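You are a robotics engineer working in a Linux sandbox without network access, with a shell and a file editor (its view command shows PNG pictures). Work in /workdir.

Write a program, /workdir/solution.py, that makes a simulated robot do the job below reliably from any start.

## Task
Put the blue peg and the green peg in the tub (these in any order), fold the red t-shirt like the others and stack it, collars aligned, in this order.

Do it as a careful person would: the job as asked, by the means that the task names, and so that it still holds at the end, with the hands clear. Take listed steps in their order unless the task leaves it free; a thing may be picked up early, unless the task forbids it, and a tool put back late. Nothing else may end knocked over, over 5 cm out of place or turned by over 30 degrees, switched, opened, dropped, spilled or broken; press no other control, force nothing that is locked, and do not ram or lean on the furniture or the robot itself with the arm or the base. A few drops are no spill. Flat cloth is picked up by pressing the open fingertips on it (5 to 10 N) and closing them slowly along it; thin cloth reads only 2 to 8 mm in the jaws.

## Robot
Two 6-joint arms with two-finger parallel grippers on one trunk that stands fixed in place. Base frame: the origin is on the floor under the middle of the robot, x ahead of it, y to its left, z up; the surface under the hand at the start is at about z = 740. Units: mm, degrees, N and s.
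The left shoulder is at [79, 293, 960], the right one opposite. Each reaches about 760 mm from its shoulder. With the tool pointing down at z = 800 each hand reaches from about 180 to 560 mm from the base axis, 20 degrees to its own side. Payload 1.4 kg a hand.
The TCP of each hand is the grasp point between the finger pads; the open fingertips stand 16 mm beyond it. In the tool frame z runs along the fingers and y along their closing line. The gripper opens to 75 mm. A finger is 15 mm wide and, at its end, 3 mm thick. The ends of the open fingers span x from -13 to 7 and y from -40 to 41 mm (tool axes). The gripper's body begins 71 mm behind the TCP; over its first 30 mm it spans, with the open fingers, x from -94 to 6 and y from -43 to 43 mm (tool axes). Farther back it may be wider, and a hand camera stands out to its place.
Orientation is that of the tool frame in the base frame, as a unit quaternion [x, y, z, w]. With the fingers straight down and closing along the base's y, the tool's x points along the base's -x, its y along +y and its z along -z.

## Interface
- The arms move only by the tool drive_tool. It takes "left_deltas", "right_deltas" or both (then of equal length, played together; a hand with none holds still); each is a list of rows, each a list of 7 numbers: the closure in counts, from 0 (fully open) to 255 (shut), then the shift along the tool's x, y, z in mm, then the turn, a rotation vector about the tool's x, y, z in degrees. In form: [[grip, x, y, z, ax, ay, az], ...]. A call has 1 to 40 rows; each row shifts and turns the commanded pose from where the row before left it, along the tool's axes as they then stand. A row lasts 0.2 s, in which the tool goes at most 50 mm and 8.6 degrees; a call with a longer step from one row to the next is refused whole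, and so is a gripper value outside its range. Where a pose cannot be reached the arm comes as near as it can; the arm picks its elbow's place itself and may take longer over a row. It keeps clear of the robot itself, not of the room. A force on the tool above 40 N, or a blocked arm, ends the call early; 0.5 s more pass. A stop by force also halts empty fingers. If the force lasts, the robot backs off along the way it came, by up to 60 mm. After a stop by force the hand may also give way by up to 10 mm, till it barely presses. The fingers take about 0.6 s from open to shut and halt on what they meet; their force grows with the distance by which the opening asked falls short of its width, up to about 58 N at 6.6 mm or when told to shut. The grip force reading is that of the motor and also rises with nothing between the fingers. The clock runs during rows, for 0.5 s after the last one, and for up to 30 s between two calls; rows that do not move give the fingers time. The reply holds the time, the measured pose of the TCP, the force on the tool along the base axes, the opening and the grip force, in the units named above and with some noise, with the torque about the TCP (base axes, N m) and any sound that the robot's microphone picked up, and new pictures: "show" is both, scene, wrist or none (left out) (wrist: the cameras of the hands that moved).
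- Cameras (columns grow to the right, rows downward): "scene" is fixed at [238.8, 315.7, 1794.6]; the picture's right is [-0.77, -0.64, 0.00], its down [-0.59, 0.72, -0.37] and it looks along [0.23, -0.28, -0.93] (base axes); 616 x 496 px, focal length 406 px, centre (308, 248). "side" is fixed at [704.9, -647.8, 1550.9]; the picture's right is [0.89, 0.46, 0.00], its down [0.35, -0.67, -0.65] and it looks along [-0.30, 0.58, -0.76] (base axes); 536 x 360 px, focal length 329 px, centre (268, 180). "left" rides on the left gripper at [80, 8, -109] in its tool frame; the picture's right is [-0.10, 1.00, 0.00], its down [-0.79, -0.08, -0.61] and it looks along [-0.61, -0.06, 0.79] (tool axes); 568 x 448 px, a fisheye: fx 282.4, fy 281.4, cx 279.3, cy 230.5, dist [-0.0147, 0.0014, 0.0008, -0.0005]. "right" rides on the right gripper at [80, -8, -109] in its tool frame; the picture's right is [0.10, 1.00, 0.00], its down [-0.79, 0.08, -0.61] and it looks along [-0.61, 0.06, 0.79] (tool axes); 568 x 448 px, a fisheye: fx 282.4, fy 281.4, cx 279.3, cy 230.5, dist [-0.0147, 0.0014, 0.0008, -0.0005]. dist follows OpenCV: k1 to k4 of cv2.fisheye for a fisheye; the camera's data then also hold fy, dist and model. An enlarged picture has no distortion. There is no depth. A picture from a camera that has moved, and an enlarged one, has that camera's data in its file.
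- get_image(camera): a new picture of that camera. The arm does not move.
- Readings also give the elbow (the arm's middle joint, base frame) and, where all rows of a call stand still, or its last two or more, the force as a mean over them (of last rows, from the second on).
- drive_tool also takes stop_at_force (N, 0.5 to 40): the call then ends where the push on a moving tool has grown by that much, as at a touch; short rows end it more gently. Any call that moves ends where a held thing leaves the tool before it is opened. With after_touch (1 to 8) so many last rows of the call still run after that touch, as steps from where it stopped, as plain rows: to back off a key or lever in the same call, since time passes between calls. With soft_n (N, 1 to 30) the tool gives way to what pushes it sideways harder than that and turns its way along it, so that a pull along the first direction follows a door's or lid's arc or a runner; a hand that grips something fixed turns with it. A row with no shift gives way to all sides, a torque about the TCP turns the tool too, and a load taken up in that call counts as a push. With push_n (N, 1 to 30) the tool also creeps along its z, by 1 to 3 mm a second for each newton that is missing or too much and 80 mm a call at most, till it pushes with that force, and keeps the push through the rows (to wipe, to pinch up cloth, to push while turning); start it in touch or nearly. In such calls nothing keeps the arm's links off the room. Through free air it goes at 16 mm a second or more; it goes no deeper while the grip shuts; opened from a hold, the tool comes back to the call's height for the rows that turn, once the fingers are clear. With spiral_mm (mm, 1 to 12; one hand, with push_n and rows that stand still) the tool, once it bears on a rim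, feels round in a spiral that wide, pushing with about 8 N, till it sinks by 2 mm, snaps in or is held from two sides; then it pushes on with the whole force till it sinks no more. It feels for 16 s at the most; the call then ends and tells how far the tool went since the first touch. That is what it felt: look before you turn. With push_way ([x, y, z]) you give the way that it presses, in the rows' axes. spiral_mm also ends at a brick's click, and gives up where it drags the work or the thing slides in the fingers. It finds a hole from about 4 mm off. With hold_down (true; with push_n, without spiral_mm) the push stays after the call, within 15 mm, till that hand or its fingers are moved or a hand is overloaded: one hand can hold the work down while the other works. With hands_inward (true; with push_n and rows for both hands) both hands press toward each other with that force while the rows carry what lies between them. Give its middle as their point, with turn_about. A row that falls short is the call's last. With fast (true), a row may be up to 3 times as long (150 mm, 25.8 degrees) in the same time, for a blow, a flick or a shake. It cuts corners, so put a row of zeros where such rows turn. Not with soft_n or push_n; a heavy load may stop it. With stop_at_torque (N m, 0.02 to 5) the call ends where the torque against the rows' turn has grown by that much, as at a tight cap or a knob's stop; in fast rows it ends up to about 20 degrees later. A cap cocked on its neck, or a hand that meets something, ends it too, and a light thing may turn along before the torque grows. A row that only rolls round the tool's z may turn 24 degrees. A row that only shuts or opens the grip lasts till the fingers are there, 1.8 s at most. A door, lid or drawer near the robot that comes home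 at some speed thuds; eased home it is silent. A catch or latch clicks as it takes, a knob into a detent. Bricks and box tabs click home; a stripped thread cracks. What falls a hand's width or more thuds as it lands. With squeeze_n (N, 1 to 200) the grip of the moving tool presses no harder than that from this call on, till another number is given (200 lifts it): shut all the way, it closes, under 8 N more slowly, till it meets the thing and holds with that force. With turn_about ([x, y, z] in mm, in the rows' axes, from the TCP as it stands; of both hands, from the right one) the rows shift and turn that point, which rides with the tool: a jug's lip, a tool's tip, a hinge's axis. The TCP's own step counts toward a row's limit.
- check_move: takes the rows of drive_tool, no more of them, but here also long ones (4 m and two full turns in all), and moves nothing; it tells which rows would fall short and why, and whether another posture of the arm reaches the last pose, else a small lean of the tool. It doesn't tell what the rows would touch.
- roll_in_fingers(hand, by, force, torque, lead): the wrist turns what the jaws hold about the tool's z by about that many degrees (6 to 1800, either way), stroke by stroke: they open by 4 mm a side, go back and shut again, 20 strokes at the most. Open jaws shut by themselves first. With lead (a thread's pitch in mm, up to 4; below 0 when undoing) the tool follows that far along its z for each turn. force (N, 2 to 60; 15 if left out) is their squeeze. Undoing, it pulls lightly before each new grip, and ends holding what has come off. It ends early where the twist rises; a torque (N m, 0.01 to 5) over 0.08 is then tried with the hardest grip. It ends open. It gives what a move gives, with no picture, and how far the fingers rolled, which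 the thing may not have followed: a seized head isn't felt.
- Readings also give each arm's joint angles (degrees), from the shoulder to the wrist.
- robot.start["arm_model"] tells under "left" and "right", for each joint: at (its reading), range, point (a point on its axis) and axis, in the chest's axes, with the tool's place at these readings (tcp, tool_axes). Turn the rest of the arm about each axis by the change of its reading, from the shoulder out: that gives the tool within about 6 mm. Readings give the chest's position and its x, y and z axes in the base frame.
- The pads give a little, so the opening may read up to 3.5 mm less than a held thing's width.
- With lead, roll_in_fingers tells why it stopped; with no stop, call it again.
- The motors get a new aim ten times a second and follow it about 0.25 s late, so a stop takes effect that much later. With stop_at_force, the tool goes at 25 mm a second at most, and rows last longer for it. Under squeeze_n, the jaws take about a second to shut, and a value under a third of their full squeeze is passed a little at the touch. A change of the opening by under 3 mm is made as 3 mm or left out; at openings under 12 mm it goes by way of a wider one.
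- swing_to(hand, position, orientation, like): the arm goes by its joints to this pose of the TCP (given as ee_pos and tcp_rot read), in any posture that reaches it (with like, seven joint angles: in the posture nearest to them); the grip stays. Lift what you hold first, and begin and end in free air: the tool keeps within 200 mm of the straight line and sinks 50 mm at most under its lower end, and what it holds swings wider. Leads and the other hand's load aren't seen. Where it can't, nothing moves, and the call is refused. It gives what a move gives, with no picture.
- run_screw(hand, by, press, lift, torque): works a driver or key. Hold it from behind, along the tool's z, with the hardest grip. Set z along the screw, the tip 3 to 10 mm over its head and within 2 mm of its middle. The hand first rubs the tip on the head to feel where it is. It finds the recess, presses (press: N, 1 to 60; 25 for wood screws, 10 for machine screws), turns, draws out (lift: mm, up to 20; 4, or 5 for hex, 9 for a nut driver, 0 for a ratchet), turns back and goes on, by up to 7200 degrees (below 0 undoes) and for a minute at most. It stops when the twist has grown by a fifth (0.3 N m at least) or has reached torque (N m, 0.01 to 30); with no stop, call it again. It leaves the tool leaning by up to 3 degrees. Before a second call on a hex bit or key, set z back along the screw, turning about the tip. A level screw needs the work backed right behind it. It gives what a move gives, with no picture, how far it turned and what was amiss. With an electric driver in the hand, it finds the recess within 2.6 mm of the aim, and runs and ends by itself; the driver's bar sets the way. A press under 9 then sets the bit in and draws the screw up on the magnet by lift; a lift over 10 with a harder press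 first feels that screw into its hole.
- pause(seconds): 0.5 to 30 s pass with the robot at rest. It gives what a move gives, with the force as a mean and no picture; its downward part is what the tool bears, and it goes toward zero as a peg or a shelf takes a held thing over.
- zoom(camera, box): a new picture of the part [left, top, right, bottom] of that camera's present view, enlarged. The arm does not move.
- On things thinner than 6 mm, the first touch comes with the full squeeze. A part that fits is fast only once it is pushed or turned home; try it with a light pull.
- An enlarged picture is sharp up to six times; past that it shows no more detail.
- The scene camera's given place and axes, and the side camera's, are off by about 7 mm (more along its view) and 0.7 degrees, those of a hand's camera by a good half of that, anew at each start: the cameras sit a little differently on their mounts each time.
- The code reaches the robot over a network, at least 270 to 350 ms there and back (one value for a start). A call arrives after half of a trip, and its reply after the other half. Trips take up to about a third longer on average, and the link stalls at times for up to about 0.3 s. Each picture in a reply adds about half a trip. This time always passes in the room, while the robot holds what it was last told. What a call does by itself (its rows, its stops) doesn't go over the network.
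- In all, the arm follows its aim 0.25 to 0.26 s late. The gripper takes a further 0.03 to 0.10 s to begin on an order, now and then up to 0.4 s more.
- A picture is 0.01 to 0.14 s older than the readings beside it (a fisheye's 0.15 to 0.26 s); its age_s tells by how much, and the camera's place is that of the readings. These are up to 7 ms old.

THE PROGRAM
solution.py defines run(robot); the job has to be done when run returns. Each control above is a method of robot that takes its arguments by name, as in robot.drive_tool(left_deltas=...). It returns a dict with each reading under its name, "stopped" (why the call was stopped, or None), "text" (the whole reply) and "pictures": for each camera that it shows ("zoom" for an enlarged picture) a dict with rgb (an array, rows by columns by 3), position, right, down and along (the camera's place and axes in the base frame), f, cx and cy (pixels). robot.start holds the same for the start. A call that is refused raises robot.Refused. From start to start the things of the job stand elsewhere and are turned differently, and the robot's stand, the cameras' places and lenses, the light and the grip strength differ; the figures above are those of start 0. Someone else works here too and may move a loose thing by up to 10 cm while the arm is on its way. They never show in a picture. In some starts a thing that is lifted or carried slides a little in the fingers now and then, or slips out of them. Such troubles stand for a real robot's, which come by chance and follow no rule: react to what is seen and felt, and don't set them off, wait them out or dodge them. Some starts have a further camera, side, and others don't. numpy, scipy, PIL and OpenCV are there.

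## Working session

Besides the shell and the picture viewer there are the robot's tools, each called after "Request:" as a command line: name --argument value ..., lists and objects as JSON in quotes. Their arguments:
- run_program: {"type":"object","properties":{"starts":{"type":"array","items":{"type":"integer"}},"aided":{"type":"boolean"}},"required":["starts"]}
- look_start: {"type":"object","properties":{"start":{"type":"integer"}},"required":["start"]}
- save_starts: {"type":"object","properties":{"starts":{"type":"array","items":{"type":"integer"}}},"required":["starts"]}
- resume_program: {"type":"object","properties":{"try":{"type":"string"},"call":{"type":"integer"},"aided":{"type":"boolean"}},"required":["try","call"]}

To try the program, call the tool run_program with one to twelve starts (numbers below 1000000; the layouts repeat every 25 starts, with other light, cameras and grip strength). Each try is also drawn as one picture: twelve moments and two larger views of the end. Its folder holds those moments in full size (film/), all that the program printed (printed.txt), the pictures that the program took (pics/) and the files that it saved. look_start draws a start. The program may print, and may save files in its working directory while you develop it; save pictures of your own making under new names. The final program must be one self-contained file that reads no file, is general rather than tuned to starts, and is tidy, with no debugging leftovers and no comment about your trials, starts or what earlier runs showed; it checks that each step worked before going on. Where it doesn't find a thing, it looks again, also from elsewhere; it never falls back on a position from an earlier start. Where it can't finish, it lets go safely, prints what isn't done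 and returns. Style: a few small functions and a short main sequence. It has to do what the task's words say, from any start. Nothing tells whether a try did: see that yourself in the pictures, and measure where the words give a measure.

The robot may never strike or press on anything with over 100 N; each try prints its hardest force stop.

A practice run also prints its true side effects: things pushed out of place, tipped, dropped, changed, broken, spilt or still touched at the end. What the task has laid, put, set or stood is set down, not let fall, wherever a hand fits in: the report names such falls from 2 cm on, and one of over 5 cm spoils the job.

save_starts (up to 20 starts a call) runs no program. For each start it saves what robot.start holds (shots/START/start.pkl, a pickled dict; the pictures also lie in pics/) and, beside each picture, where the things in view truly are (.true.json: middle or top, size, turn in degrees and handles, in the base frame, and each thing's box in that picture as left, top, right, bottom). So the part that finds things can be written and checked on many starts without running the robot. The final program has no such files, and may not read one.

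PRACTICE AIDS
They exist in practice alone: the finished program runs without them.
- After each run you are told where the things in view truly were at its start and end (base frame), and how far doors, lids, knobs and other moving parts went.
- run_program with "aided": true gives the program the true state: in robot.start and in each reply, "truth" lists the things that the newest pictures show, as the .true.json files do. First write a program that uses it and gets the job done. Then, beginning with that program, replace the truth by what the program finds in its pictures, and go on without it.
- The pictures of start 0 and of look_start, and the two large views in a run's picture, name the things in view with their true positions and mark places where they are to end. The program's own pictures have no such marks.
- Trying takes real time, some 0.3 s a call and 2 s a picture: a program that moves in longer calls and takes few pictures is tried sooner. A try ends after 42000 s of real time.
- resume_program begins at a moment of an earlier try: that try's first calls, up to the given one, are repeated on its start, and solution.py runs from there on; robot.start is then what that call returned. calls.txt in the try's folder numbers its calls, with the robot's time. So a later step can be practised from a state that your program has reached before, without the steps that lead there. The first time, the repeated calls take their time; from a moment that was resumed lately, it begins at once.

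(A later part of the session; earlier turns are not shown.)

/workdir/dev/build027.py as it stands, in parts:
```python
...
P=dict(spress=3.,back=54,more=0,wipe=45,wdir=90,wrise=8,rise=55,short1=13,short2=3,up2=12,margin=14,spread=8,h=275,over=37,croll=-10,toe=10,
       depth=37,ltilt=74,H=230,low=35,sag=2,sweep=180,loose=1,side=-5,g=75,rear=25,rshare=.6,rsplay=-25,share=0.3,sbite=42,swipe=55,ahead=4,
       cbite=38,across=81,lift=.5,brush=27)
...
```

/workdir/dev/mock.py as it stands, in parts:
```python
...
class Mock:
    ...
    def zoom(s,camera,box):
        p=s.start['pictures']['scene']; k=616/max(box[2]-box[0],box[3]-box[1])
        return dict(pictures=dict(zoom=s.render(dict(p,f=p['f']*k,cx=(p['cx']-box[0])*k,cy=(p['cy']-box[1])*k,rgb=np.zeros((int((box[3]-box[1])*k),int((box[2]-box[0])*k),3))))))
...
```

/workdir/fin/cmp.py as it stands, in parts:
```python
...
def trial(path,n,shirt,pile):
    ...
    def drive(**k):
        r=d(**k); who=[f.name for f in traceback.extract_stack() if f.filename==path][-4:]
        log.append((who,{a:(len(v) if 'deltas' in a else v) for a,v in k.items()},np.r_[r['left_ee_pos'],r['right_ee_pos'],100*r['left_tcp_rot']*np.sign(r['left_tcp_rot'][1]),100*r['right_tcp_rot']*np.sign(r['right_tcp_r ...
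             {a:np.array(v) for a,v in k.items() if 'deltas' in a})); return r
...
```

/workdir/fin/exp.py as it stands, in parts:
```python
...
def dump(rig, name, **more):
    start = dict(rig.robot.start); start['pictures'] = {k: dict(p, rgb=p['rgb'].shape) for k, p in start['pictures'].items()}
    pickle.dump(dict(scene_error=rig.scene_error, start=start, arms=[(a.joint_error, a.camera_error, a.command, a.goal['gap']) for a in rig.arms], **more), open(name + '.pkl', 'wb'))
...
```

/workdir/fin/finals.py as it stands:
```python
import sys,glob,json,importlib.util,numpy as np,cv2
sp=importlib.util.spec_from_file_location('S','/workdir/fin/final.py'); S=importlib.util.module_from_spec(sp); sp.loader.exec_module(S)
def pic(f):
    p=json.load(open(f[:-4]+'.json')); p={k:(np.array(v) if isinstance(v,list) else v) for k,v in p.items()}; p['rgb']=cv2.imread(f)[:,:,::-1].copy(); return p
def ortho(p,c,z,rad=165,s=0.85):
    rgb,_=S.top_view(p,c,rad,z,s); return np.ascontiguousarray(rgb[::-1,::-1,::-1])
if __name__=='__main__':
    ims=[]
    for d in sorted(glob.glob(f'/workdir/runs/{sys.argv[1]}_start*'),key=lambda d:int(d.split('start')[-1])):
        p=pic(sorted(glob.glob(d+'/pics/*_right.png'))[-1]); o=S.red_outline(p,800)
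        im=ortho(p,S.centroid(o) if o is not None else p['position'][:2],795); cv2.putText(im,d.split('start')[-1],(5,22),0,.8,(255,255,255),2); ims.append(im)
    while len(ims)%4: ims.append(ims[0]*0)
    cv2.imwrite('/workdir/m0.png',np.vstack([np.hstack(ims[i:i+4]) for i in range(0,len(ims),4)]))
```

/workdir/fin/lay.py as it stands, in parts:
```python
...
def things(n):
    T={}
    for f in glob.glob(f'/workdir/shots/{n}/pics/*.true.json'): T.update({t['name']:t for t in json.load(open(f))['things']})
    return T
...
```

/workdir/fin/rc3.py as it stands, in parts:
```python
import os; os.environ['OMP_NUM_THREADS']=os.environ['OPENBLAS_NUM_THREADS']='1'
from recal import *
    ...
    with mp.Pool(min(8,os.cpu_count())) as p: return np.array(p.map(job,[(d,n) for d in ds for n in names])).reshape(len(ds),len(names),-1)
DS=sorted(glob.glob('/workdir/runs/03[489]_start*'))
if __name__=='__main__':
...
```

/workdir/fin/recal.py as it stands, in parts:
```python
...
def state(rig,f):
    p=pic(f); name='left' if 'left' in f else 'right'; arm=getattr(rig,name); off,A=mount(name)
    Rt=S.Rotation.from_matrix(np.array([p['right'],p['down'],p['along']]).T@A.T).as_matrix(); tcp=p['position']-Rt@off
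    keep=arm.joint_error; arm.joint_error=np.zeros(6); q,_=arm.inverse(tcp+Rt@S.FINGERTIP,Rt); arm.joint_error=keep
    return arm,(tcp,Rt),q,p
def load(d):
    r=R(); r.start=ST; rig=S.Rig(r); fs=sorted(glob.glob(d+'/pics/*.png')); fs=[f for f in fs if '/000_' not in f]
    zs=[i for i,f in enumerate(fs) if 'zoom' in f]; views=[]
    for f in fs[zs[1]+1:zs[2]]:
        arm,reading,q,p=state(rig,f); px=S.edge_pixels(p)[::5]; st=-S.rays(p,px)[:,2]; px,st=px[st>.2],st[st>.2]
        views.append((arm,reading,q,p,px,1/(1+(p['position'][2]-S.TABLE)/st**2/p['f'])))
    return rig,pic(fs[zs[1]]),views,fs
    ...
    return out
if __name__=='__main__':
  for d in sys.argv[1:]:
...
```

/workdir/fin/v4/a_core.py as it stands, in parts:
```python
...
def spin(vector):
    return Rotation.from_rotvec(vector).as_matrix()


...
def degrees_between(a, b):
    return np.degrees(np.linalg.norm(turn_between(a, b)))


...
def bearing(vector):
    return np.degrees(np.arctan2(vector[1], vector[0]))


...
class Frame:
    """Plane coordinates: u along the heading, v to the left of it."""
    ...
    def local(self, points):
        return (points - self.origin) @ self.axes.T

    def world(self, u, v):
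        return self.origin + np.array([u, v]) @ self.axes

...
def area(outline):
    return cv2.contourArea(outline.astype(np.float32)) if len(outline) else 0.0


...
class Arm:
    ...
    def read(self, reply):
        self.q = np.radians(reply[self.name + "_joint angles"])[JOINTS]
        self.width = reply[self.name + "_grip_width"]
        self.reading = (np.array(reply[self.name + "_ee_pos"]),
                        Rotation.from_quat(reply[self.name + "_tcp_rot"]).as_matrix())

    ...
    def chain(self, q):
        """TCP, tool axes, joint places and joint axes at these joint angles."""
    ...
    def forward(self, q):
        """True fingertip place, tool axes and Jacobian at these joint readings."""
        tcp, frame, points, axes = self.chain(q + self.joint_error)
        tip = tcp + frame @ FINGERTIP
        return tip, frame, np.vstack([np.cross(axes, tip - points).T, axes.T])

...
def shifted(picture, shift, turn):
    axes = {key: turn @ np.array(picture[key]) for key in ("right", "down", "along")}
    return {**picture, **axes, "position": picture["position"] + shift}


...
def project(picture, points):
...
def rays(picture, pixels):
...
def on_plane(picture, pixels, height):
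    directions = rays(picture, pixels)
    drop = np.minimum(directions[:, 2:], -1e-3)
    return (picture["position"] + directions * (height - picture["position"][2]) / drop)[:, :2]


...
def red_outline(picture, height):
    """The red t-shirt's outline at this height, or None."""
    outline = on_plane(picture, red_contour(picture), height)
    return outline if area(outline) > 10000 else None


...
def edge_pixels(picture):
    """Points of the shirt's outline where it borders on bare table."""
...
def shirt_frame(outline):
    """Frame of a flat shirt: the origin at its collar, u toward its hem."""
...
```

```bash
cd /workdir/fin; cat > chk.py <<'E'
import pickle,numpy as np,json,glob
from finals import S
np.set_printoptions(precision=2,suppress=True,linewidth=200)
for n in (0,20,320,305,312,313,314,315,316,317,318,319,321,331):
    ST=pickle.load(open(f'/workdir/shots/{n}/start.pkl','rb')); out=[]
    for name in ('left','right'):
        p=ST['pictures'][name]; Rt=S.Rotation.from_quat(ST[name+'_tcp_rot']).as_matrix()
        out+= [Rt.T@(np.array(p['position'])-ST[name+'_ee_pos']),Rt.T@np.array(p['along'])]
    T={}
    for f in glob.glob(f'/workdir/shots/{n}/pics/*.true.json'): T.update({t['name']:t for t in json.load(open(f))['things']})
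    print(n,*out,ST['chest position'],np.array(T['red t-shirt']['own_corners'])[:,2],np.array(T['red t-shirt']['own_corners'])[:2,:2].ravel())
E
python3 chk.py
```

```text
0 [  79.98    9.23 -111.59] [-0.61 -0.06  0.79] [  79.82   -7.81 -108.93] [-0.61  0.06  0.79] [0.0, 0.0, 960.0] [742. 742. 743. 743.] [ 677.  179.  674. -154.]
20 [  78.42    8.47 -111.49] [-0.61 -0.06  0.79] [  80.     -8.4  -108.82] [-0.61  0.06  0.79] [0.0, -0.1, 960.0] [742. 742. 743. 743.] [596. 296. 652. -32.]
320 [  79.24    6.78 -111.01] [-0.61 -0.06  0.79] [  80.35   -8.14 -108.91] [-0.61  0.06  0.79] [0.0, 0.0, 960.0] [742. 742. 743. 743.] [596. 296. 652. -32.]
305 [  81.57    8.62 -111.34] [-0.61 -0.06  0.79] [  80.04   -7.7  -108.95] [-0.61  0.06  0.79] [0.0, -0.0, 960.1] [742. 742. 743. 743.] [618. 285. 641. -47.]
312 [  79.93    6.75 -110.98] [-0.61 -0.06  0.79] [  80.19   -7.52 -108.88] [-0.61  0.06  0.79] [0.0, 0.1, 960.0] [742. 742. 743. 743.] [ 616.   95.  619. -237.]
313 [  80.96    6.99 -111.2 ] [-0.61 -0.06  0.79] [  80.45   -7.54 -108.77] [-0.61  0.06  0.79] [0.1, -0.0, 960.1] [742. 742. 743. 743.] [ 644.  183.  662. -149.]
314 [  79.28    9.39 -111.08] [-0.61 -0.06  0.79] [  79.73   -8.06 -108.88] [-0.61  0.06  0.79] [0.1, 0.0, 960.1] [742. 742. 743. 743.] [607. 348. 668.  20.]
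315 [  79.17    7.79 -110.21] [-0.61 -0.06  0.79] [  80.36   -7.91 -109.03] [-0.61  0.06  0.79] [0.1, -0.0, 960.0] [742. 742. 743. 743.] [ 705.  123.  708. -210.]
316 [  79.2     8.99 -110.88] [-0.61 -0.06  0.79] [  79.81   -7.95 -108.87] [-0.61  0.06  0.79] [0.1, 0.1, 960.0] [742. 742. 743. 743.] [ 664.  129.  707. -201.]
317 [  80.88    8.89 -111.33] [-0.61 -0.06  0.79] [  80.09   -7.59 -109.11] [-0.61  0.06  0.79] [-0.1, 0.0, 960.0] [742. 742. 743. 743.] [694. 233. 712. -99.]
318 [  79.99    8.88 -110.69] [-0.61 -0.06  0.79] [  82.13   -8.12 -107.2 ] [-0.61  0.06  0.79] [0.2, -0.1, 960.0] [742. 742. 743. 743.] [701. 265. 725. -68.]
319 [  79.1     7.8  -110.89] [-0.61 -0.06  0.79] [  79.94   -8.06 -108.79] [-0.61  0.06  0.79] [0.1, 0.0, 960.0] [742. 742. 743. 743.] [ 612.  130.  659. -200.]
321 [  81.65    7.64 -111.29] [-0.61 -0.06  0.79] [  80.26   -7.7  -108.66] [-0.61  0.06  0.79] [0.0, 0.1, 960.0] [742. 742. 743. 743.] [631. 313. 646. -20.]
331 [  80.47    6.26 -110.83] [-0.61 -0.06  0.79] [  80.17   -8.14 -109.1 ] [-0.61  0.06  0.79] [-0.1, 0.1, 960.1] [742. 742. 743. 743.] [ 703.  193.  711. -140.]
```

```bash
cd /workdir/fin; cat > tru.py <<'E'
"""Gather hand views with a truth-pinned scene outline, for studying the arm's errors."""
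import os; os.environ['OMP_NUM_THREADS']=os.environ['OPENBLAS_NUM_THREADS']='1'
import recal,lay,pickle,glob,numpy as np,cv2
from recal import S,pic,ST
from scipy.optimize import least_squares
from scipy.spatial import cKDTree
def mount(name):
    As=[]
    for n in range(25):
        st=pickle.load(open(f'/workdir/shots/{n}/start.pkl','rb')); p=st['pictures']['right']; Rt=S.Rotation.from_quat(st['right_tcp_rot']).as_matrix()
        As.append(Rt.T@np.array([p['right'],p['down'],p['along']]).T)
    A=S.Rotation.from_matrix(np.median(As,0)).as_matrix(); off=np.array([80.1,-7.9,-108.9])
    if name=='left': M=np.diag([1,-1,1.]); A=M@A@np.diag([-1,1,1.]); off=M@off
    return off,A
MOUNT={n:mount(n) for n in ('left','right')}
print('left mount vs start 0',S.degrees_between(MOUNT['left'][1],S.Rotation.from_matrix(recal.mount('left')[1]).as_matrix())) if __name__=='__main__' else 0
recal.mount=lambda n:MOUNT[n]
DS=sorted(glob.glob('/workdir/runs/03[489]_start*'))
def corners(o):
    """hem corners and cuff tips by intersecting fitted edges"""
    f=S.shirt_frame(o); l=f.local(o); out=[]
    for k in ([1,1],[1,-1],[0,-1],[0,1]):
        i=(l@k).argmax(); d=np.linalg.norm(o-o[i],axis=1); n=len(o); lines=[]
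        for s in (1,-1):
            idx=(i+s*np.arange(1,90))%n; P=o[idx][(d[idx]>8)&(d[idx]<60)]; c=P.mean(0); nn=np.linalg.svd(P-c)[2][1]; lines.append((nn,nn@c))
        out.append(np.linalg.solve([a for a,b in lines],[b for a,b in lines]))
    return np.array(out)
def true_scene(d,ov):
    C=np.array(lay.things(int(d.split('start')[-1])%25)['red t-shirt']['own_corners'])[:,:2]
    px=S.project(ov,np.c_[corners(S.red_outline(ov,744)),[744]*4])
    def res(x):
        e=x*S.SCENE_SPREAD; return np.r_[(S.on_plane(S.shifted(ov,e[:3],S.spin(e[3:])),px,744)-C).ravel()/1.0,x]
    r=least_squares(res,np.zeros(6)); return r.x*S.SCENE_SPREAD,r.fun[:8]
def gather(d):
    rig,ov,views,fs=recal.load(d); e,fun=true_scene(d,ov); out=[]; last=None
    for i,f in enumerate(fs):
        if 'zoom' in f: last=pic(f); continue
        if 'scene' in f or 'side' in f: continue
        if i<15: last=ov
        o=S.red_outline(S.shifted(last,e[:3],S.spin(e[3:])),744)
        if o is None or S.area(o)<110000: continue
        arm,reading,q,p=recal.state(rig,f); px=S.edge_pixels(p)[::5]
        if len(px)<20: continue
        st=-S.rays(p,px)[:,2]; px,st=px[st>.2],st[st>.2]; p={k:v for k,v in p.items() if k!='rgb'}
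        out.append(dict(f=f,arm=arm.name,reading=reading,q=q,p=p,px=px,w=1/(1+(p['position'][2]-S.TABLE)/st**2/p['f']),o=o,cal=i<15,area=S.area(o)))
    return dict(d=d,scene=e,fun=fun,views=out)
if __name__=='__main__':
    import multiprocessing as mp
    with mp.Pool(2) as p: G=p.map(gather,DS)
    pickle.dump(G,open('/workdir/fin/tru.pkl','wb'))
    for g in G: print(g['d'][-12:],g['scene']/S.SCENE_SPREAD,g['fun'],len(g['views']))
E
time python3 tru.py
```

```text
left mount vs start 0 0.10035345657366944
034_start276 [-0.1 -1.6 -0.4 -0.2 -1.1  0.1] [-4.6 -2.3 -4.4  1.8  5.  -7.   4.1  7.8] 19
034_start278 [-4.8 -2.  -3.2 -0.5 -1.8 -0.9] [-3.8 -2.5 -3.1  1.6  4.3 -5.8  3.6  7.1] 19
034_start280 [-3.1  0.5 -0.6  0.6 -2.  -0.5] [-4.3 -2.7 -3.8  1.7  5.  -6.5  3.8  7.3] 19
034_start281 [-1.  -2.  -1.   1.  -0.7 -1.1] [-4.  -2.3 -4.3  1.4  5.3 -6.5  3.1  7.8] 19
034_start283 [-5.  -1.8 -2.2  0.1 -0.4 -0.5] [-3.1 -3.  -3.1  1.9  4.  -5.1  3.1  6.6] 23
034_start284 [-1.4 -3.4  0.  -0.2 -1.4 -1.1] [-3.8 -2.4 -4.6  2.1  5.2 -7.   3.5  7.9] 21
034_start287 [-2.  -2.1  1.   2.  -1.2  0.6] [-3.6 -2.9 -4.9  1.6  5.6 -6.2  3.3  8. ] 23
034_start289 [-1.3 -1.5 -0.3 -0.8  0.2 -0.4] [-3.3 -3.1 -4.8  1.6  5.8 -6.1  2.5  8. ] 19
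034_start290 [-3.6 -0.9 -4.   0.9 -2.4  0.2] [-3.7 -2.2 -3.1  1.7  3.7 -6.3  3.8  7. ] 26
034_start291 [-0.3 -0.4 -0.6  2.3 -0.  -1. ] [-3.7 -2.9 -4.2  1.   5.7 -5.6  2.3  7.6] 23
034_start294 [-4.3 -0.9  0.3  1.3 -1.2  1.4] [-3.4 -3.5 -4.   1.5  5.1 -5.2  3.1  7.4] 19
034_start299 [-3.8 -2.  -0.7 -0.2 -2.9 -0.3] [-2.9 -2.3 -4.3  1.8  4.4 -5.7  3.5  6.7] 20
038_start300 [-2.5 -0.2  1.4 -0.6 -0.6 -0.3] [-3.6 -2.1 -4.8  2.4  4.7 -6.7  4.2  6.5] 18
038_start301 [ 0.1 -1.1  0.9  0.1 -1.2 -1.3] [-4.6 -2.  -4.4  1.7  5.1 -6.5  3.9  7.1] 19
038_start302 [-4.3 -0.4 -1.7 -0.7 -2.   0.1] [-3.7 -2.9 -3.8  1.8  5.1 -6.   3.3  7.3] 18
038_start303 [-2.1  0.   0.3  0.7 -0.1 -0.8] [-5.2 -2.1 -4.8  1.7  5.5 -7.6  5.   8. ] 20
038_start304 [-1.4  1.2 -0.1 -0.1 -1.6 -0.6] [-4.1 -2.3 -4.4  1.6  5.  -6.7  3.8  7.2] 21
038_start305 [-0.9  0.1 -0.6  0.3  0.5  0.7] [-4.4 -3.  -4.1  1.5  5.1 -6.5  3.6  8.1] 14
038_start306 [-5.5 -0.8 -1.  -0.1 -1.9  0.1] [-3.2 -3.2 -3.8  2.8  4.3 -6.1  3.9  6.7] 18
038_start307 [-4.   0.1 -2.2 -0.1 -3.2  0.5] [-2.8 -2.5 -3.5  2.2  3.9 -5.8  3.2  6. ] 23
038_start308 [-4.9 -2.  -2.2  0.8 -1.3 -0.4] [-3.1 -3.  -3.6  1.6  4.6 -5.3  3.1  7.1] 22
038_start309 [-2.1  0.5 -0.5 -0.8 -1.2  0.3] [-4.6 -1.9 -3.9  2.4  3.9 -7.5  5.   6.9] 19
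038_start310 [-2.6 -0.5 -0.3 -0.9 -1.2 -0.2] [-3.6 -2.4 -4.3  1.2  5.3 -5.9  3.1  7.1] 23
038_start311 [-5.2 -0.7 -2.6 -0.2 -2.1  0.9] [-2.8 -3.  -3.2  2.3  3.9 -5.4  3.3  6.3] 25
039_start305 [-0.9  0.1 -0.6  0.3  0.5  0.7] [-4.4 -3.  -4.1  1.5  5.1 -6.5  3.6  8.1] 18
039_start312 [-4.3  1.2 -1.5 -1.  -0.6 -0.8] [-4.5 -1.5 -3.4  2.   4.1 -7.   4.6  6.3] 23
039_start313 [-2.6 -0.2  0.4 -1.1  0.1 -0.3] [-4.1 -1.9 -4.7  1.5  5.3 -6.7  4.1  7.2] 18
039_start314 [-2.2  0.4  0.7 -0.  -1.9 -1.2] [-4.  -3.  -4.3  1.7  5.6 -6.2  3.2  7.4] 18
039_start315 [-0.7 -2.5  0.4  1.4 -0.1 -0.7] [-3.8 -2.4 -3.9  1.7  4.8 -6.1  3.1  7.3] 22
039_start316 [-4.3 -1.2 -0.8  0.  -1.2 -0.2] [-3.5 -2.7 -3.1  0.8  4.7 -4.4  2.7  6.5] 23
039_start317 [-2.7 -0.8  1.  -1.6 -1.1 -0.1] [-3.9 -2.2 -5.   1.8  5.4 -6.6  4.1  7.2] 19
039_start318 [-2.5 -3.7 -0.5  0.1 -0.8 -1.6] [-3.5 -3.  -4.   1.5  5.5 -5.8  2.5  8.1] 25
039_start319 [-4.8 -0.4 -3.5 -0.8 -2.4 -0.7] [-2.8 -2.7 -2.8  2.3  4.  -5.5  2.6  6. ] 19
039_start320 [-5.6 -0.5 -1.2 -0.9 -2.4  0.3] [-3.  -3.1 -3.4  2.7  4.4 -5.6  3.2  6.1] 25
039_start321 [-1.5 -0.5 -1.1  1.  -2.4  0. ] [-4.3 -2.5 -4.1  1.9  4.7 -6.9  4.   7.6] 22
039_start331 [-2.6 -1.7 -1.1  0.9 -0.4  0.5] [-4.2 -2.3 -4.3  1.5  4.9 -6.7  4.1  7.9] 19
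real	0m27.037s
user	0m35.420s
sys	0m12.098s
```

```bash
cd /workdir/fin; cat > tru2.py <<'E'
from tru import *
out=[]
for n in list(range(25))+[305,312,313,314,315,316,317,318,319,320,321,331]:
    st=pickle.load(open(f'/workdir/shots/{n}/start.pkl','rb'))
rows=[]
for d in DS:
    fs=[f for f in sorted(glob.glob(d+'/pics/*zoom.png'))]; ov=pic(fs[1]); T=lay.things(int(d.split('start')[-1])%25)['red t-shirt']
    C=np.array(T['own_corners'])[:,:2]; f=S.Frame(C[:2].mean(0),S.bearing(C[:2].mean(0)-C[2:].mean(0)))
    rows.append(np.r_[f.local(corners(S.red_outline(ov,744))).ravel(),f.local(C).ravel(),f.local(np.array(T['neck'][:2]))])
rows=np.array(rows); print(rows.mean(0)); print(rows.std(0)); print(T)
E
python3 tru2.py
```

```text
[   0.1  168.4    0.6 -161.4 -338.3 -257.8 -339.4  263.9    0.1  166.5   -0.1 -166.5 -346.4 -252.3 -346.2  252.3 -434.3   -0.1]
[10.2  9.6 10.1 10.1  9.4 10.   9.5  9.2  0.2  0.2  0.2  0.2  0.2  0.3  0.5  0.3  0.4  0.4]
{'name': 'red t-shirt', 'centre': [476.0, 21.0, 742.0], 'corners': [[703.0, 193.0, 742.0], [355.0, 270.0, 743.0], [367.0, -234.0, 743.0], [711.0, -140.0, 742.0]], 'top_z': 748.0, 'own_corners': [[703.0, 193.0, 742.0], [711.0, -140.0, 742.0], [367.0, -234.0, 743.0], [355.0, 270.0, 743.0]], 'lies_open': 1.0, 'neck': [273.0, 16.0, 742.0], 'box': [3, 147, 163, 329]}
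```

```bash
cd /workdir/fin; python3 - <<'E'
s=open('tru.py').read()
s=s.replace("['own_corners'])[:,:2]\n    px=","['own_corners'])[:,:2]\n    f=S.Frame(C[:2].mean(0),S.bearing(C[:2].mean(0)-C[2:].mean(0))); C=np.array([f.world(*c) for c in ((0,164.9),(0,-164.9),(-339.1,-260.85),(-339.1,260.85))])\n    px=")
s=s.replace("-C).ravel()/1.0","-C).ravel()/0.7")
open('tru.py','w').write(s)
E
python3 tru.py
cat > tru3.py <<'E'
from tru import *
import sys
from scipy.ndimage import map_coordinates
G=pickle.load(open('tru.pkl','rb')); RIG=lay.rig()
def sdf(o):
    m=np.zeros((900,1400),np.uint8); cv2.fillPoly(m,[np.round((o[:,::-1]+[700,0])*8).astype(np.int32)],1,shift=3)
    d=cv2.distanceTransform(1-m,cv2.DIST_L2,5)-cv2.distanceTransform(m,cv2.DIST_L2,5); return cv2.GaussianBlur(d-.5*np.sign(d),(0,0),1.2)
def feats(arm,q):
    """gravity levers at the shoulder, elbow and wrist (m)"""
    tcp,fr,P,A=arm.chain(q); com=tcp+fr@[10,0,-110]
    lever=lambda j,c:np.cross(A[j],c-P[j])@[0,0,-1]/1000
    return np.array([0,lever(1,com)*.5+lever(1,P[2])*.5,lever(2,com),lever(3,com),lever(4,com),lever(5,com)])
def prep(g,name):
    arm=getattr(RIG,name); V=[v for v in g['views'] if v['arm']==name]; cache={}
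    for v in V:
        k=v['o'].tobytes(); cache.setdefault(k,None)
        if cache[k] is None: cache[k]=sdf(v['o'])
        v['sdf']=cache[k]; v['lev']=feats(arm,v['q']); v['dirs']=S.rays(v['p'],v['px'])
    return arm,V
def miss(arm,v,je,ce,cr=np.zeros(3)):
    arm.joint_error=je; tip,frame,_=arm.forward(v['q']); turn=frame@S.spin(cr)@v['reading'][1].T
    pos=tip+frame@(ce-S.FINGERTIP)+frame@v['reading'][1].T@(v['p']['position']-v['reading'][0]); d=v['dirs']@turn.T
    P=(pos+d*(744-pos[2])/np.minimum(d[:,2:],-1e-3))[:,:2]
    return map_coordinates(v['sdf'],[P[:,0],P[:,1]+700],order=1,mode='nearest')
def rob(m,s): return np.sign(m)*s*np.sqrt(np.log1p((m/s)**2))/3
def fit(arm,V,extra,x0=None):
    n=9+len(extra)
    def parts(x,v):
        e=x[:9]*S.ARM_SPREAD; je=e[:6].copy(); cr=np.zeros(3)
        for k,val in zip(extra,x[9:]):
            if k[0]=='g': je[int(k[1])]+=np.radians(val*10)*v['lev'][int(k[1])]
            if k[0]=='r': cr[int(k[1])]=np.radians(val*.5)
        return je,e[6:],cr
    def res(x,s): return np.r_[rob(np.concatenate([v['w']*miss(arm,v,*parts(x,v)) for v in V]),s),x]
    x=np.zeros(n) if x0 is None else np.r_[x0,np.zeros(n-len(x0))]
    for s in (20,6,1.5)[0 if x0 is None else 1:]: x=least_squares(res,x,args=(s,),max_nfev=25).x
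    return x,np.sum(res(x,1.5)**2),[np.median(np.abs(v['w']*miss(arm,v,*parts(x,v)))) for v in V]
def job(a):
    g,name=G[a[0]],a[1]; arm,V=prep(g,name); x,c,m=fit(arm,V,[]); x2,c2,m2=fit(arm,V,['g1','g2','g3','r0','r1','r2'],x)
    return f"{g['d'][-12:]} {name[0]} {x} {c:5.0f} | {x2} {c2:5.0f}",x,x2
if __name__=='__main__':
    import multiprocessing as mp
    with mp.Pool(2) as p: R=p.map(job,[(i,n) for i in range(len(G)) for n in ('left','right')])
    for r in R: print(r[0])
    for k in (1,2):
        X=np.array([r[k] for r in R]); print('median',np.median(X[::2],0),np.median(X[1::2],0)); print('std',X.std(0))
E
time python3 tru3.py
```

```text
left mount vs start 0 0.10035345657366944
034_start276 [ 0.7 -0.6  0.  -0.6 -1.2  0.1] [-0.5  0.1  0.1 -0.  -0.  -0.2  0.3  0.2] 19
034_start278 [ 0.  -0.9 -1.5 -1.   0.6 -1. ] [-0.2 -0.3  0.4 -0.   0.1 -0.  -0.3  0.5] 19
034_start280 [ 0.1  0.3  0.3  0.7 -0.6 -0.4] [-0.5 -0.2  0.2 -0.   0.2 -0.1  0.1  0.3] 20
034_start281 [ 0.6  0.  -0.9  0.  -0.3 -1. ] [-0.1  0.7 -0.2 -0.8  0.4  0.3 -0.2 -0.1] 19
034_start283 [-0.3 -0.2 -0.3 -0.5  1.8 -0.5] [ 0.3 -0.3  0.5  0.3 -0.4  0.2 -0.3 -0.2] 23
034_start284 [ 0.4 -0.8 -0.2 -1.5 -0.8 -1.2] [ 0.1  0.3 -0.5 -0.2  0.6 -0.2 -0.2  0.2] 21
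034_start287 [ 0.2  0.8  0.8  0.5 -0.4  0.6] [ 0.1 -0.6 -0.7  0.1  0.7 -0.2 -0.1  0.6] 23
034_start289 [-0.1 -0.4  0.4 -1.2  0.4 -0.3] [-0.   0.4 -0.1 -0.2 -0.   0.1  0.1 -0.3] 19
034_start290 [ 0.5 -0.2 -2.8  0.5 -0.5  0.3] [-0.2  0.3  0.3  0.1 -0.5 -0.6  0.3  0.3] 26
034_start291 [ 0.4  1.3 -0.4  1.5 -0.1 -0.9] [-0.3  0.1  0.6 -0.6 -0.2  0.6 -0.2 -0.4] 23
034_start294 [-0.5  0.4  1.4  0.7  0.5  1.4] [-0.1 -0.7  0.2  0.2 -0.   0.2  0.1  0.2] 19
034_start299 [ 0.5 -0.3  0.2 -0.9 -0.9 -0.4] [ 0.2  0.1 -0.3 -0.1  0.2  0.  -0.2 -0. ] 20
038_start300 [ 0.  -0.1  2.  -0.7  0.3 -0.3] [ 0.5 -0.1 -0.2  0.2  0.   0.4 -0.3 -0.6] 18
038_start301 [ 1.1 -0.1  1.4 -0.3 -1.1 -1.3] [-0.3  0.6  0.1 -0.3 -0.1  0.4  0.1 -0.6] 19
038_start302 [-0.1 -0.5 -0.2 -0.8 -0.2  0.3] [-0.1 -0.5  0.2  0.2 -0.  -0.  -0.1  0.4] 18
038_start303 [-0.2  0.2  0.9  0.6  0.5 -0.9] [-0.6  0.3 -0.8 -0.2  0.8 -0.7  0.6  0.5] 20
038_start304 [ 0.7  0.6  0.3  0.2 -1.  -0.6] [ 0.2  0.3 -0.4 -0.7  0.5  0.4 -0.4 -0.1] 21
038_start305 [-0.1  0.5  0.1  0.1  0.5  0.9] [-0.4 -0.2  0.3 -0.6  0.2  0.4 -0.1  0.3] 14
038_start306 [-1.  -0.   0.8 -0.4  0.3  0. ] [ 0.1 -0.7 -0.3  1.1  0.  -0.6  0.3  0.3] 19
038_start307 [ 0.7  0.2 -0.6 -0.2 -0.9  0.6] [ 0.6 -0.2 -0.3  0.4 -0.1 -0.2 -0.3 -0. ] 23
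038_start308 [-0.5 -0.1 -0.5 -0.   0.9 -0.5] [ 0.2 -0.3 -0.2  0.1  0.3 -0.1 -0.2  0.3] 22
038_start309 [ 0.3 -0.6  0.1 -0.3 -0.4  0.3] [-0.4  0.1  0.6 -0.  -0.5  0.2  0.3 -0.2] 19
038_start310 [ 0.3 -0.2  0.2 -1.  -0.1 -0.2] [ 0.2  0.1 -0.  -0.5  0.2  0.6 -0.5 -0.2] 23
038_start311 [ 0.2 -0.1 -0.5 -0.4  0.6  0.8] [ 0.3 -0.7  0.2  0.2 -0.1  0.2 -0.5  0.3] 25
039_start305 [-0.1  0.5  0.1  0.1  0.5  0.9] [-0.4 -0.2  0.3 -0.6  0.2  0.4 -0.1  0.3] 18
039_start312 [-0.5 -0.5 -0.6 -0.2  1.1 -0.7] [-0.6 -0.   0.7  0.1 -0.3  0.   0.2  0. ] 23
039_start313 [-0.3 -0.4  0.9 -1.   0.9 -0.3] [-0.3  0.2  0.  -0.4  0.3  0.3 -0.  -0. ] 18
039_start314 [ 0.6 -0.2  1.3  0.2 -0.8 -1.2] [-0.8  0.2  0.2 -0.2 -0.   0.   0.5 -0.1] 19
039_start315 [ 0.2 -0.1  0.2  0.2 -0.  -0.5] [ 0.1  0.8 -0.3 -0.4  0.1  0.1  0.1 -0.5] 23
039_start316 [ 0.3 -0.5  0.9 -0.3  0.9 -0.1] [-0.7 -0.   1.3 -0.8 -0.4  1.2 -0.2 -0.3] 23
039_start317 [-0.  -0.7  1.7 -1.7 -0.1 -0.1] [-0.1 -0.2 -0.3  0.1  0.4  0.1 -0.   0.1] 19
039_start318 [-0.1 -1.2 -0.8 -1.3  0.1 -1.7] [-0.1  0.3 -0.4 -0.4  0.8 -0.3 -0.2  0.5] 25
039_start319 [ 0.4 -0.5 -1.6 -0.9  0.2 -0.5] [-0.1 -0.3  0.5  0.4 -0.4 -0.2 -0.1  0.2] 19
039_start320 [-0.9 -0.7  0.8 -1.   0.1  0.4] [ 0.1 -0.9 -0.2  0.8  0.1 -0.3  0.1  0.5] 25
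039_start321 [ 0.6  0.1 -0.7  0.7 -1.7  0.1] [-0.3 -0.   0.   0.1 -0.  -0.4  0.3  0.3] 23
039_start331 [-0.2 -0.3 -0.7  0.3  0.5  0.6] [-0.3  0.5 -0.2 -0.5  0.1 -0.2  0.4  0.2] 19
034_start276 l [-0.8  0.1 -0.1  0.5 -0.8  0.1  0.8  0.3 -0.4]   404 | [-1.1  0.3  0.1  0.4 -0.8 -0.   1.1  0.1 -0.6  0.  -0.  -0.   0.3 -0.1 -0. ]   395
034_start276 r [-0.5  3.  -0.2  0.8  0.4  0.9 -0.3  0.1  1.1]   341 | [-0.8  1.5 -0.2  0.8  0.6  1.   0.1  0.2 -0.3  0.4 -0.1  1.1 -0.9  1.1  0.1]   264
034_start278 l [-0.9  0.1 -0.   0.2 -0.1  1.3  1.6  0.2 -0.7]   121 | [-0.9 -0.   0.   0.3 -0.1  1.3  1.8  0.2 -1.   0.1 -0.2  0.   0.  -0.2  0. ]   111
034_start278 r [-0.5 -0.3 -0.1 -0.4 -0.1  0.7  1.4 -0.1 -0.9]   150 | [-0.7 -0.1 -0.2 -0.3 -0.1  0.7  1.7 -0.  -0.7 -0.  -0.   0.1 -0.1 -0.3  0.2]   146
034_start280 l [-1.1  0.3 -0.1 -0.2 -0.9 -0.4  1.1  0.5 -1.6]   101 | [-1.7 -0.   0.  -0.1 -0.9 -0.6  1.3  0.  -1.7  0.1 -0.1  0.4 -0.1 -0.3  0.1]    76
034_start280 r [ 1.7 -0.8 -0.  -0.9  0.5 -0.9  0.2  0.3 -1.8]   141 | [ 1.7 -0.5  0.1 -0.8  0.5 -0.8  0.4  0.4 -1.6  0.  -0.2 -0.1  0.1 -0.7 -0.1]   130
034_start281 l [ 0.4  0.5 -0.2 -0.3  0.3  0.  -0.2 -0.4  0.8]    70 | [ 0.3  0.6 -0.2 -0.2  0.3  0.1 -0.2 -0.6  0.7  0.  -0.1  0.1 -0.3 -0.   0.1]    66
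034_start281 r [-0.1 -0.   0.1 -0.3 -0.4 -1.7 -0.6  0.6 -0.8]   107 | [-0.1  0.1  0.4 -0.1 -0.4 -1.7  0.   0.5 -0.5  0.1 -0.2  0.1 -0.1 -1.5 -0.1]    84
034_start283 l [-0.6  2.8 -0.   0.5 -0.  -1.8 -0.2  1.1  0.7]   158 | [-1.   1.8  0.   0.6  0.  -1.7  0.   0.6  0.3  0.3 -0.4 -0.2  0.2 -0.4  0.5]   132
034_start283 r [-0.8  0.  -0.  -0.3 -0.4  1.   1.   0.  -1.7]   190 | [-0.8 -0.   0.  -0.3 -0.4  1.   1.2  0.  -1.8  0.  -0.   0.1 -0.1 -0.1 -0. ]   188
034_start284 l [-0.1 -0.1 -0.1 -0.7 -0.2 -0.2  0.2  0.1 -0.7]   103 | [-0.1 -0.1 -0.  -0.8 -0.3 -0.2  0.7  0.1 -0.9  0.  -0.   0.1 -0.2 -0.4  0. ]    92
034_start284 r [-0.  -1.   0.3 -0.8 -0.4 -0.5  0.  -0.6 -1. ]   266 | [-0.1 -0.6  0.2 -0.7 -0.5 -0.5  0.3 -0.8 -0.7 -0.  -0.  -0.   0.1 -1.1 -0.1]   249
034_start287 l [-0.5  3.4 -0.4  0.3 -0.1 -0.5  0.6  2.3 -0. ]   249 | [-0.9  1.5 -0.3  0.6 -0.  -0.6  0.8  1.7 -0.4  0.4 -0.4 -0.2 -0.   0.4  0. ]   198
034_start287 r [ 0.2  0.1 -0.1  0.3 -0.4 -2.1 -1.1 -1.7 -0. ]   227 | [ 0.5  0.2  0.1  0.4 -0.3 -2.  -0.4 -1.5  0.1  0.1 -0.2  0.4  0.1 -1.3  0.1]   188
034_start289 l [-0.3  1.8 -0.   0.2 -0.6  0.   0.7  2.1  0.1]   240 | [-0.4  1.3 -0.   0.3 -0.7  0.1  0.7  2.1  0.2  0.  -0.1 -0.   0.   0.1 -0.2]   234
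034_start289 r [-1.   2.4  0.   0.2  0.6 -0.6  0.8 -0.  -0.3]   102 | [-1.   1.8  0.   0.2  0.6 -0.5  0.7  0.1 -0.4  0.   0.   0.4  0.   0.3 -0.1]    93
034_start290 l [-1.1  0.9  0.1  0.1 -0.3  0.4  0.   1.9 -0.4]   110 | [-1.3  0.8  0.1  0.2 -0.4  0.4  0.1  1.7 -0.5  0.1 -0.1 -0.1 -0.  -0.4 -0. ]   100
034_start290 r [-0.1  1.   0.   0.8 -0.3 -0.5  0.6 -1.   0. ]   574 | [-0.6  0.2 -0.1  0.7 -0.4 -0.5  0.7 -0.6 -1.   0.3 -0.1  0.7 -0.3  0.3 -0. ]   519
034_start291 l [-0.5  0.3 -0.1 -0.1  0.2  0.8  1.9 -0.1 -0.3]   106 | [-0.6  0.3 -0.  -0.1  0.2  0.8  2.  -0.2 -0.5  0.1 -0.1  0.1  0.2 -0.  -0. ]    98
034_start291 r [-1.1  1.3 -0.1  0.6 -0.4  1.5  0.1 -1.7  0.1]   159 | [-1.2  1.2  0.   0.7 -0.4  1.5  0.3 -1.6  0.1  0.  -0.1  0.2  0.  -0.1  0. ]   152
034_start294 l [-1.5  2.2  0.  -0.2 -1.3 -0.  -0.   0.   0.5]    97 | [-1.6  1.8  0.3 -0.2 -1.3 -0.  -0.1  0.1  0.4  0.   0.   0.1  0.1 -0.   0.1]    92
034_start294 r [-0.2  0.1 -0.2 -0.1 -0.2  0.6 -0.   0.4 -0.6]   136 | [-0.3 -0.2 -0.1 -0.1 -0.2  0.7  0.   0.5 -0.8  0.1 -0.1  0.2  0.  -0.2 -0.1]   126
034_start299 l [ 0.5  0.4 -0.  -1.2  0.6  0.9 -0.  -0.2 -1.1]   156 | [ 0.5 -0.1 -0.  -1.2  0.7  0.9  0.2 -0.9 -1.6  0.1  0.  -0.  -0.9 -0.9  0.4]   120
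034_start299 r [-0.5 -0.1  0.  -0.8 -1.   0.9 -0.4  0.1 -0.3]   206 | [-0.6 -0.   0.2 -0.8 -1.1  0.9 -0.1 -0.   0.   0.  -0.  -0.1 -0.3 -0.9  0.1]   186
038_start300 l [-0.3  2.2  0.   1.6 -0.7 -1.  -1.9  3.4  0.1]   249 | [-0.8  1.3  0.1  2.1 -0.6 -1.  -1.9  2.8 -0.1  0.4 -0.5  0.5  0.3 -0.3 -0. ]   214
038_start300 r [ 0.4  1.5 -0.3  0.8  1.  -0.2  0.3 -0.3  0. ]   457 | [ 0.4  0.9 -0.2  0.7  1.1 -0.3  0.6  0.2 -1.1  0.2 -0.1  1.   0.3  0.6  0. ]   415
038_start301 l [-1.9  2.2  0.1  0.1 -0.7 -0.  -0.5  1.4  0.3]   328 | [-2.   1.7  0.2  0.1 -0.8 -0.  -0.5  1.6 -0.1  0.2 -0.1  0.3 -0.1  0.2  0.1]   310
038_start301 r [-0.7  0.4 -0.2  1.1  0.7  0.8  1.3 -0.  -0.3]   516 | [-0.7 -0.  -0.   1.2  0.7  0.7  1.3 -0.1 -2.1  0.4 -0.5  0.3 -0.4  1.5  0.2]   441
038_start302 l [ 0.9  0.3  0.  -1.   0.  -1.2 -0.4  0.1  0.4]   109 | [ 1.4 -0.   0.7 -1.1  0.  -1.1 -0.4  0.1  0.2  0.1  0.  -0.1 -0.5 -1.2  0.2]    87
038_start302 r [ 0.1 -0.2 -0.1  0.   0.3 -1.1  1.  -0.7 -0.8]   130 | [ 0.  -0.2 -0.1 -0.   0.3 -1.1  1.1 -0.7 -0.8  0.   0.1 -0.   0.  -0.1 -0.1]   128
038_start303 l [-0.9  0.2 -0.   0.2 -0.5  1.1  1.3  0.7 -0.3]   177 | [-1.   0.2  0.   0.2 -0.5  1.1  1.4  0.7 -0.6  0.1 -0.1  0.2  0.  -0.  -0.1]   161
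038_start303 r [-0.1 -0.  -0.1 -0.4 -0.1  0.8  0.8  0.6 -0.9]   154 | [-0.2 -0.2  0.1 -0.4 -0.1  0.8  1.4  0.5 -0.7  0.   0.   0.  -0.4 -1.  -0.1]   139
038_start304 l [-0.3  0.3  0.1 -0.1 -0.2  0.8 -0.2  0.1  0. ]   147 | [-0.4  0.4 -0.  -0.1 -0.2  0.7 -0.6  0.1  0.1  0.1 -0.   0.   0.  -0.1 -0.1]   138
038_start304 r [-2.6  4.3  0.   0.8 -0.2  0.2 -1.1 -0.9  0. ]   231 | [-2.7  2.5  0.2  0.8 -0.2  0.1 -1.  -0.7 -0.4  0.3 -0.1  0.2 -0.  -0.1  0.2]   209
038_start305 l [-0.7 -0.  -0.5 -0.1 -0.9 -0.2  0.2  0.9 -1.1]    76 | [-0.8 -0.1 -0.5 -0.1 -0.9 -0.2  0.3  0.8 -1.1  0.  -0.  -0.   0.1  0.  -0.1]    75
038_start305 r [ 1.1  0.  -0.  -0.9  0.3 -1.1  0.5 -0.   0.2]   276 | [ 1.2  0.   0.  -1.1  0.3 -1.1  0.7  0.  -0.   0.   0.1  0.1  0.1 -0.1  0.1]   271
038_start306 l [ 1.3  0.4 -0.1 -0.2  0.7 -0.1  1.9 -0.4  0.2]    93 | [ 1.1  0.2 -0.2 -0.4  0.7 -0.1  2.1 -0.7 -0.1  0.1 -0.   0.  -0.2  0.1  0.1]    80
038_start306 r [-0.   0.   0.1 -0.2 -0.3 -1.5  2.1  0.4 -1.9]    98 | [ 0.  -0.   0.2 -0.3 -0.2 -1.5  2.5  0.4 -2.   0.1 -0.  -0.  -0.1 -0.7 -0.2]    85
038_start307 l [-1.4  0.  -0.  -0.1 -0.7  2.4  0.8  0.2 -0.2]    67 | [-1.4 -0.1 -0.1 -0.1 -0.6  2.4  0.9  0.2 -0.3  0.  -0.  -0.2  0.1 -0.  -0.2]    65
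038_start307 r [-0.  -0.3 -0.  -0.3 -0.7 -1.4  1.4  1.  -1.8]   130 | [-0.1 -0.2 -0.  -0.3 -0.6 -1.3  1.5  1.  -2.   0.  -0.   0.1 -0.3  0.  -0. ]   126
038_start308 l [-0.3  1.4 -0.3  0.5  0.  -1.7 -0.3  0.9 -0.1]   186 | [-0.7  0.8 -0.4  0.7 -0.1 -1.8 -0.1  0.7 -0.4  0.3 -0.3 -0.3  0.1 -0.1 -0.3]   157
038_start308 r [-0.6  0.   0.  -0.3 -0.3  1.1  0.4 -0.6 -0.7]   153 | [-0.7  0.   0.  -0.3 -0.3  1.1  0.5 -0.6 -0.7  0.  -0.   0.3  0.1 -0.4  0.1]   139
038_start309 l [-0.1  0.  -0.1 -0.7 -0.2 -0.9  0.8  0.2 -1.9]   122 | [-0.3  0.1  0.  -0.7 -0.2 -0.8  1.1  0.  -2.6  0.1 -0.1  0.2 -0.2 -0.5 -0.1]   106
038_start309 r [ 0.2  0.   0.1 -0.8 -0.5 -0.4 -0.6  0.   0.8]   180 | [ 0.3  0.   0.4 -0.8 -0.5 -0.4 -0.4  0.1  0.8  0.1 -0.1 -0.   0.2 -0.9 -0.1]   162
038_start310 l [-1.2  0.2 -0.   0.  -0.3  0.7 -0.2  0.9 -0.3]   109 | [-1.2  0.3  0.1  0.  -0.4  0.6 -0.1  0.8 -0.5  0.1 -0.1  0.1 -0.1 -0.2 -0.3]   104
038_start310 r [ 0.6  0.  -0.4  0.   0.8 -0.  -0.1  0.1 -0.5]   244 | [ 1.   0.1 -0.2  0.1  1.   0.1 -0.1  0.1 -0.5  0.   0.   0.4  0.  -0.4  0. ]   227
038_start311 l [-0.   0.7 -0.2  0.9  0.2  0.1 -0.   0.3 -0.1]   340 | [-0.2  0.4 -0.2  0.9  0.2  0.1  0.1  0.2 -0.3  0.1 -0.1  0.3  0.1  0.3  0. ]   331
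038_start311 r [ 0.5  0.  -0.2 -0.1  0.3 -0.5  0.9 -0.4 -0. ]   240 | [ 0.8 -0.  -0.  -0.1  0.5 -0.5  1.8 -0.5 -0.1 -0.  -0.1  0.7 -0.2 -0.3 -0.1]   215
039_start305 l [-1.1  0.2  0.  -0.3 -1.  -0.3  0.7  1.  -1.2]    82 | [-1.6 -0.  -0.1 -0.3 -1.2 -0.5  0.8  0.9 -1.2  0.   0.   0.3 -0.  -0.   0.2]    70
039_start305 r [ 1.1  0.  -0.1 -1.   0.3 -1.1  0.8  0.2  0.5]   230 | [ 1.1  0.   0.  -1.   0.4 -1.1  1.   0.3  0.3  0.   0.   0.1  0.1 -0.5 -0.2]   221
039_start312 l [-1.3  3.8 -0.   0.1 -0.5 -0.9 -0.   1.7  0.1]   123 | [-1.5  2.  -0.1  0.2 -0.4 -0.8 -0.1  1.3 -0.2  0.2 -0.2  0.1 -0.1  0.5  0.2]    95
039_start312 r [ 0.2  0.3  0.1  0.2 -0.3 -2.4 -0.6 -0.9  0.1]   181 | [ 0.3  0.3  0.   0.2 -0.3 -2.4 -0.5 -1.   0.1  0.  -0.   0.3 -0.2 -0.2 -0. ]   172
039_start313 l [-0.1 -0.  -0.2 -0.8  0.3 -0.1  0.1  0.3 -0.4]    91 | [-0.1  0.  -0.1 -0.7  0.3 -0.   0.3  0.3 -0.6  0.1 -0.1 -0.  -0.1 -0.5  0.1]    84
039_start313 r [-1.9  0.4  0.  -0.1 -1.1  0.  -2.4 -1.7  2.1]   134 | [-2.1  0.4  0.1 -0.1 -1.2 -0.  -2.2 -1.5  1.6  0.1 -0.1 -0.   0.3 -0.4 -0. ]   118
039_start314 l [-0.3  1.5 -0.1  0.1 -0.6  0.   0.9  1.7  0.1]   210 | [-0.5  1.4 -0.1  0.1 -0.6  0.   1.   1.5 -0.   0.1 -0.1  0.2  0.1  0.3 -0. ]   206
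039_start314 r [ 0.   3.  -0.1  0.2  0.8 -0.4 -0.6  0.7  0.7]   107 | [-0.1  1.8 -0.   0.2  0.9 -0.4 -1.1  1.2  0.   0.   0.1  0.7  0.2  1.3 -0.1]    85
039_start315 l [-0.4  0.5 -0.   0.4 -0.2  0.5  1.2  0.3 -0.1]   119 | [-0.6  0.3  0.   0.4 -0.2  0.5  1.5  0.1 -0.2  0.1 -0.1  0.2 -0.1 -0.3  0.1]   106
039_start315 r [-1.2  0.5 -0.   0.5 -0.5 -0.6 -0.4 -0.5 -0. ]   201 | [-1.7  0.3 -0.1  0.6 -0.7 -0.6 -0.2 -0.3 -0.2  0.1 -0.1  1.  -0.2  0.   0.1]   184
039_start316 l [-0.1  1.2  0.  -0.2  0.3  0.8 -0.9  0.3  0.7]    59 | [-0.1  1.2  0.  -0.2  0.3  0.8 -0.8  0.3  0.6 -0.   0.   0.1 -0.1 -0.2  0. ]    57
039_start316 r [-0.8  0.1 -0.1  0.8 -0.6  1.4 -0.5 -0.3 -0.9]   248 | [-1.1  0.1 -0.   0.8 -0.5  1.5 -0.  -0.2 -0.4  0.  -0.   0.9 -0.3 -0.9 -0.1]   200
039_start317 l [-0.3  1.4 -0.1  0.5 -0.3 -0.5  0.2  1.7 -0.1]   270 | [-1.   1.3  0.1  0.1 -0.6 -0.5  0.5  1.3 -1.4  0.5 -0.1  1.   0.2  0.4 -0. ]   224
039_start317 r [-1.1  0.8  0.   0.4 -0.3 -0.7 -0.6  0.1 -0.3]   182 | [-1.4  0.8 -0.   0.5 -0.2 -0.7 -0.5  0.2 -0.6  0.  -0.   1.1 -0.7 -0.1 -0. ]   135
039_start318 l [ 0.1  1.7 -0.2  1.9 -0.2  1.  -0.   1.9 -0.8]   433 | [ 0.1  0.7  0.1  2.1 -0.   0.6 -0.2  1.2 -2.8  0.3 -0.2  2.2 -0.2  0.1 -0.1]   349
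039_start318 r [ 0.1  0.1 -0.1  0.3  0.6  0.2 -0.8 -1.5 -2. ]   375 | [ 0.1  0.3 -0.   0.3  0.6  0.2 -0.9 -1.4 -2.2  0.1 -0.1  0.4 -0.2  0.   0.1]   365
039_start319 l [-1.9  2.4  0.1 -0.  -1.3  0.2 -0.1  0.6  0. ]    99 | [-1.7  1.7  0.3 -0.  -1.2  0.2 -0.2  0.6  0.   0.   0.1  0.6  0.2 -0.1  0.1]    87
039_start319 r [ 0.  -0.  -0.3 -0.1 -0.1  0.5  0.5 -0.9 -1.3]    81 | [-0.1 -0.1 -0.2 -0.1 -0.1  0.5  0.5 -0.7 -1.6  0.1 -0.1  0.   0.3 -0.1  0. ]    74
039_start320 l [-0.1  5.5  0.   1.7 -0.2 -0.8 -0.5  4.6  0.4]   684 | [-0.2  2.1  0.   2.3  0.2 -0.5 -1.7  2.2 -0.1  0.3 -0.2  3.  -0.8  0.5  0.1]   557
039_start320 r [-2.4  3.1 -0.   1.4  0.7 -0.5  0.8 -0.6  0. ]   198 | [-2.4  1.5  0.   1.6  0.7 -0.5  0.7 -0.4 -0.8  0.3 -0.2  0.7 -0.   0.4 -0.1]   160
039_start321 l [-1.3  0.5  0.  -0.9 -1.  -0.3  0.6  0.6 -0.6]   109 | [-1.8 -0.   0.  -1.1 -1.  -0.4  1.  -0.  -0.8  0.1  0.1  0.1 -0.3 -0.4  0. ]    86
039_start321 r [-0.9  0.5 -0.2  0.4 -0.4  0.  -0.5 -2.1 -0.4]   187 | [-1.   0.4  0.   0.4 -0.4 -0.1  0.2 -2.1  0.   0.  -0.1  0.6 -0.2 -1.2  0.1]   149
039_start331 l [-0.1  0.  -0.4 -0.2  0.4 -0.1  2.6  0.3 -1.1]    78 | [-0.1 -0.  -0.4 -0.1  0.4 -0.1  2.7  0.2 -1.2  0.1 -0.1  0.1 -0.   0.1  0.1]    74
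039_start331 r [-0.1 -0.1  0.  -0.3 -0.3 -1.6  1.  -0.2 -1. ]    73 | [-0.1 -0.   0.  -0.2 -0.3 -1.6  1.2 -0.1 -0.9  0.  -0.1  0.1  0.1 -0.4  0. ]    67
median [-0.4  0.5 -0.   0.  -0.2 -0.   0.1  0.5 -0.1] [-0.1  0.1 -0.  -0.  -0.2 -0.4  0.1 -0.1 -0.3]
std [0.8 1.2 0.1 0.6 0.5 0.9 0.9 1.1 0.8]
median [-0.7  0.3  0.   0.  -0.2 -0.   0.3  0.3 -0.4  0.1 -0.1  0.1 -0.  -0.1  0. ] [-0.1  0.1  0.  -0.1 -0.2 -0.4  0.4 -0.  -0.6  0.  -0.1  0.2 -0.  -0.2 -0. ]
std [0.9 0.7 0.2 0.7 0.6 0.9 1.  0.9 0.8 0.1 0.1 0.5 0.3 0.5 0.1]
real	0m43.706s
user	1m24.139s
sys	0m1.350s
```

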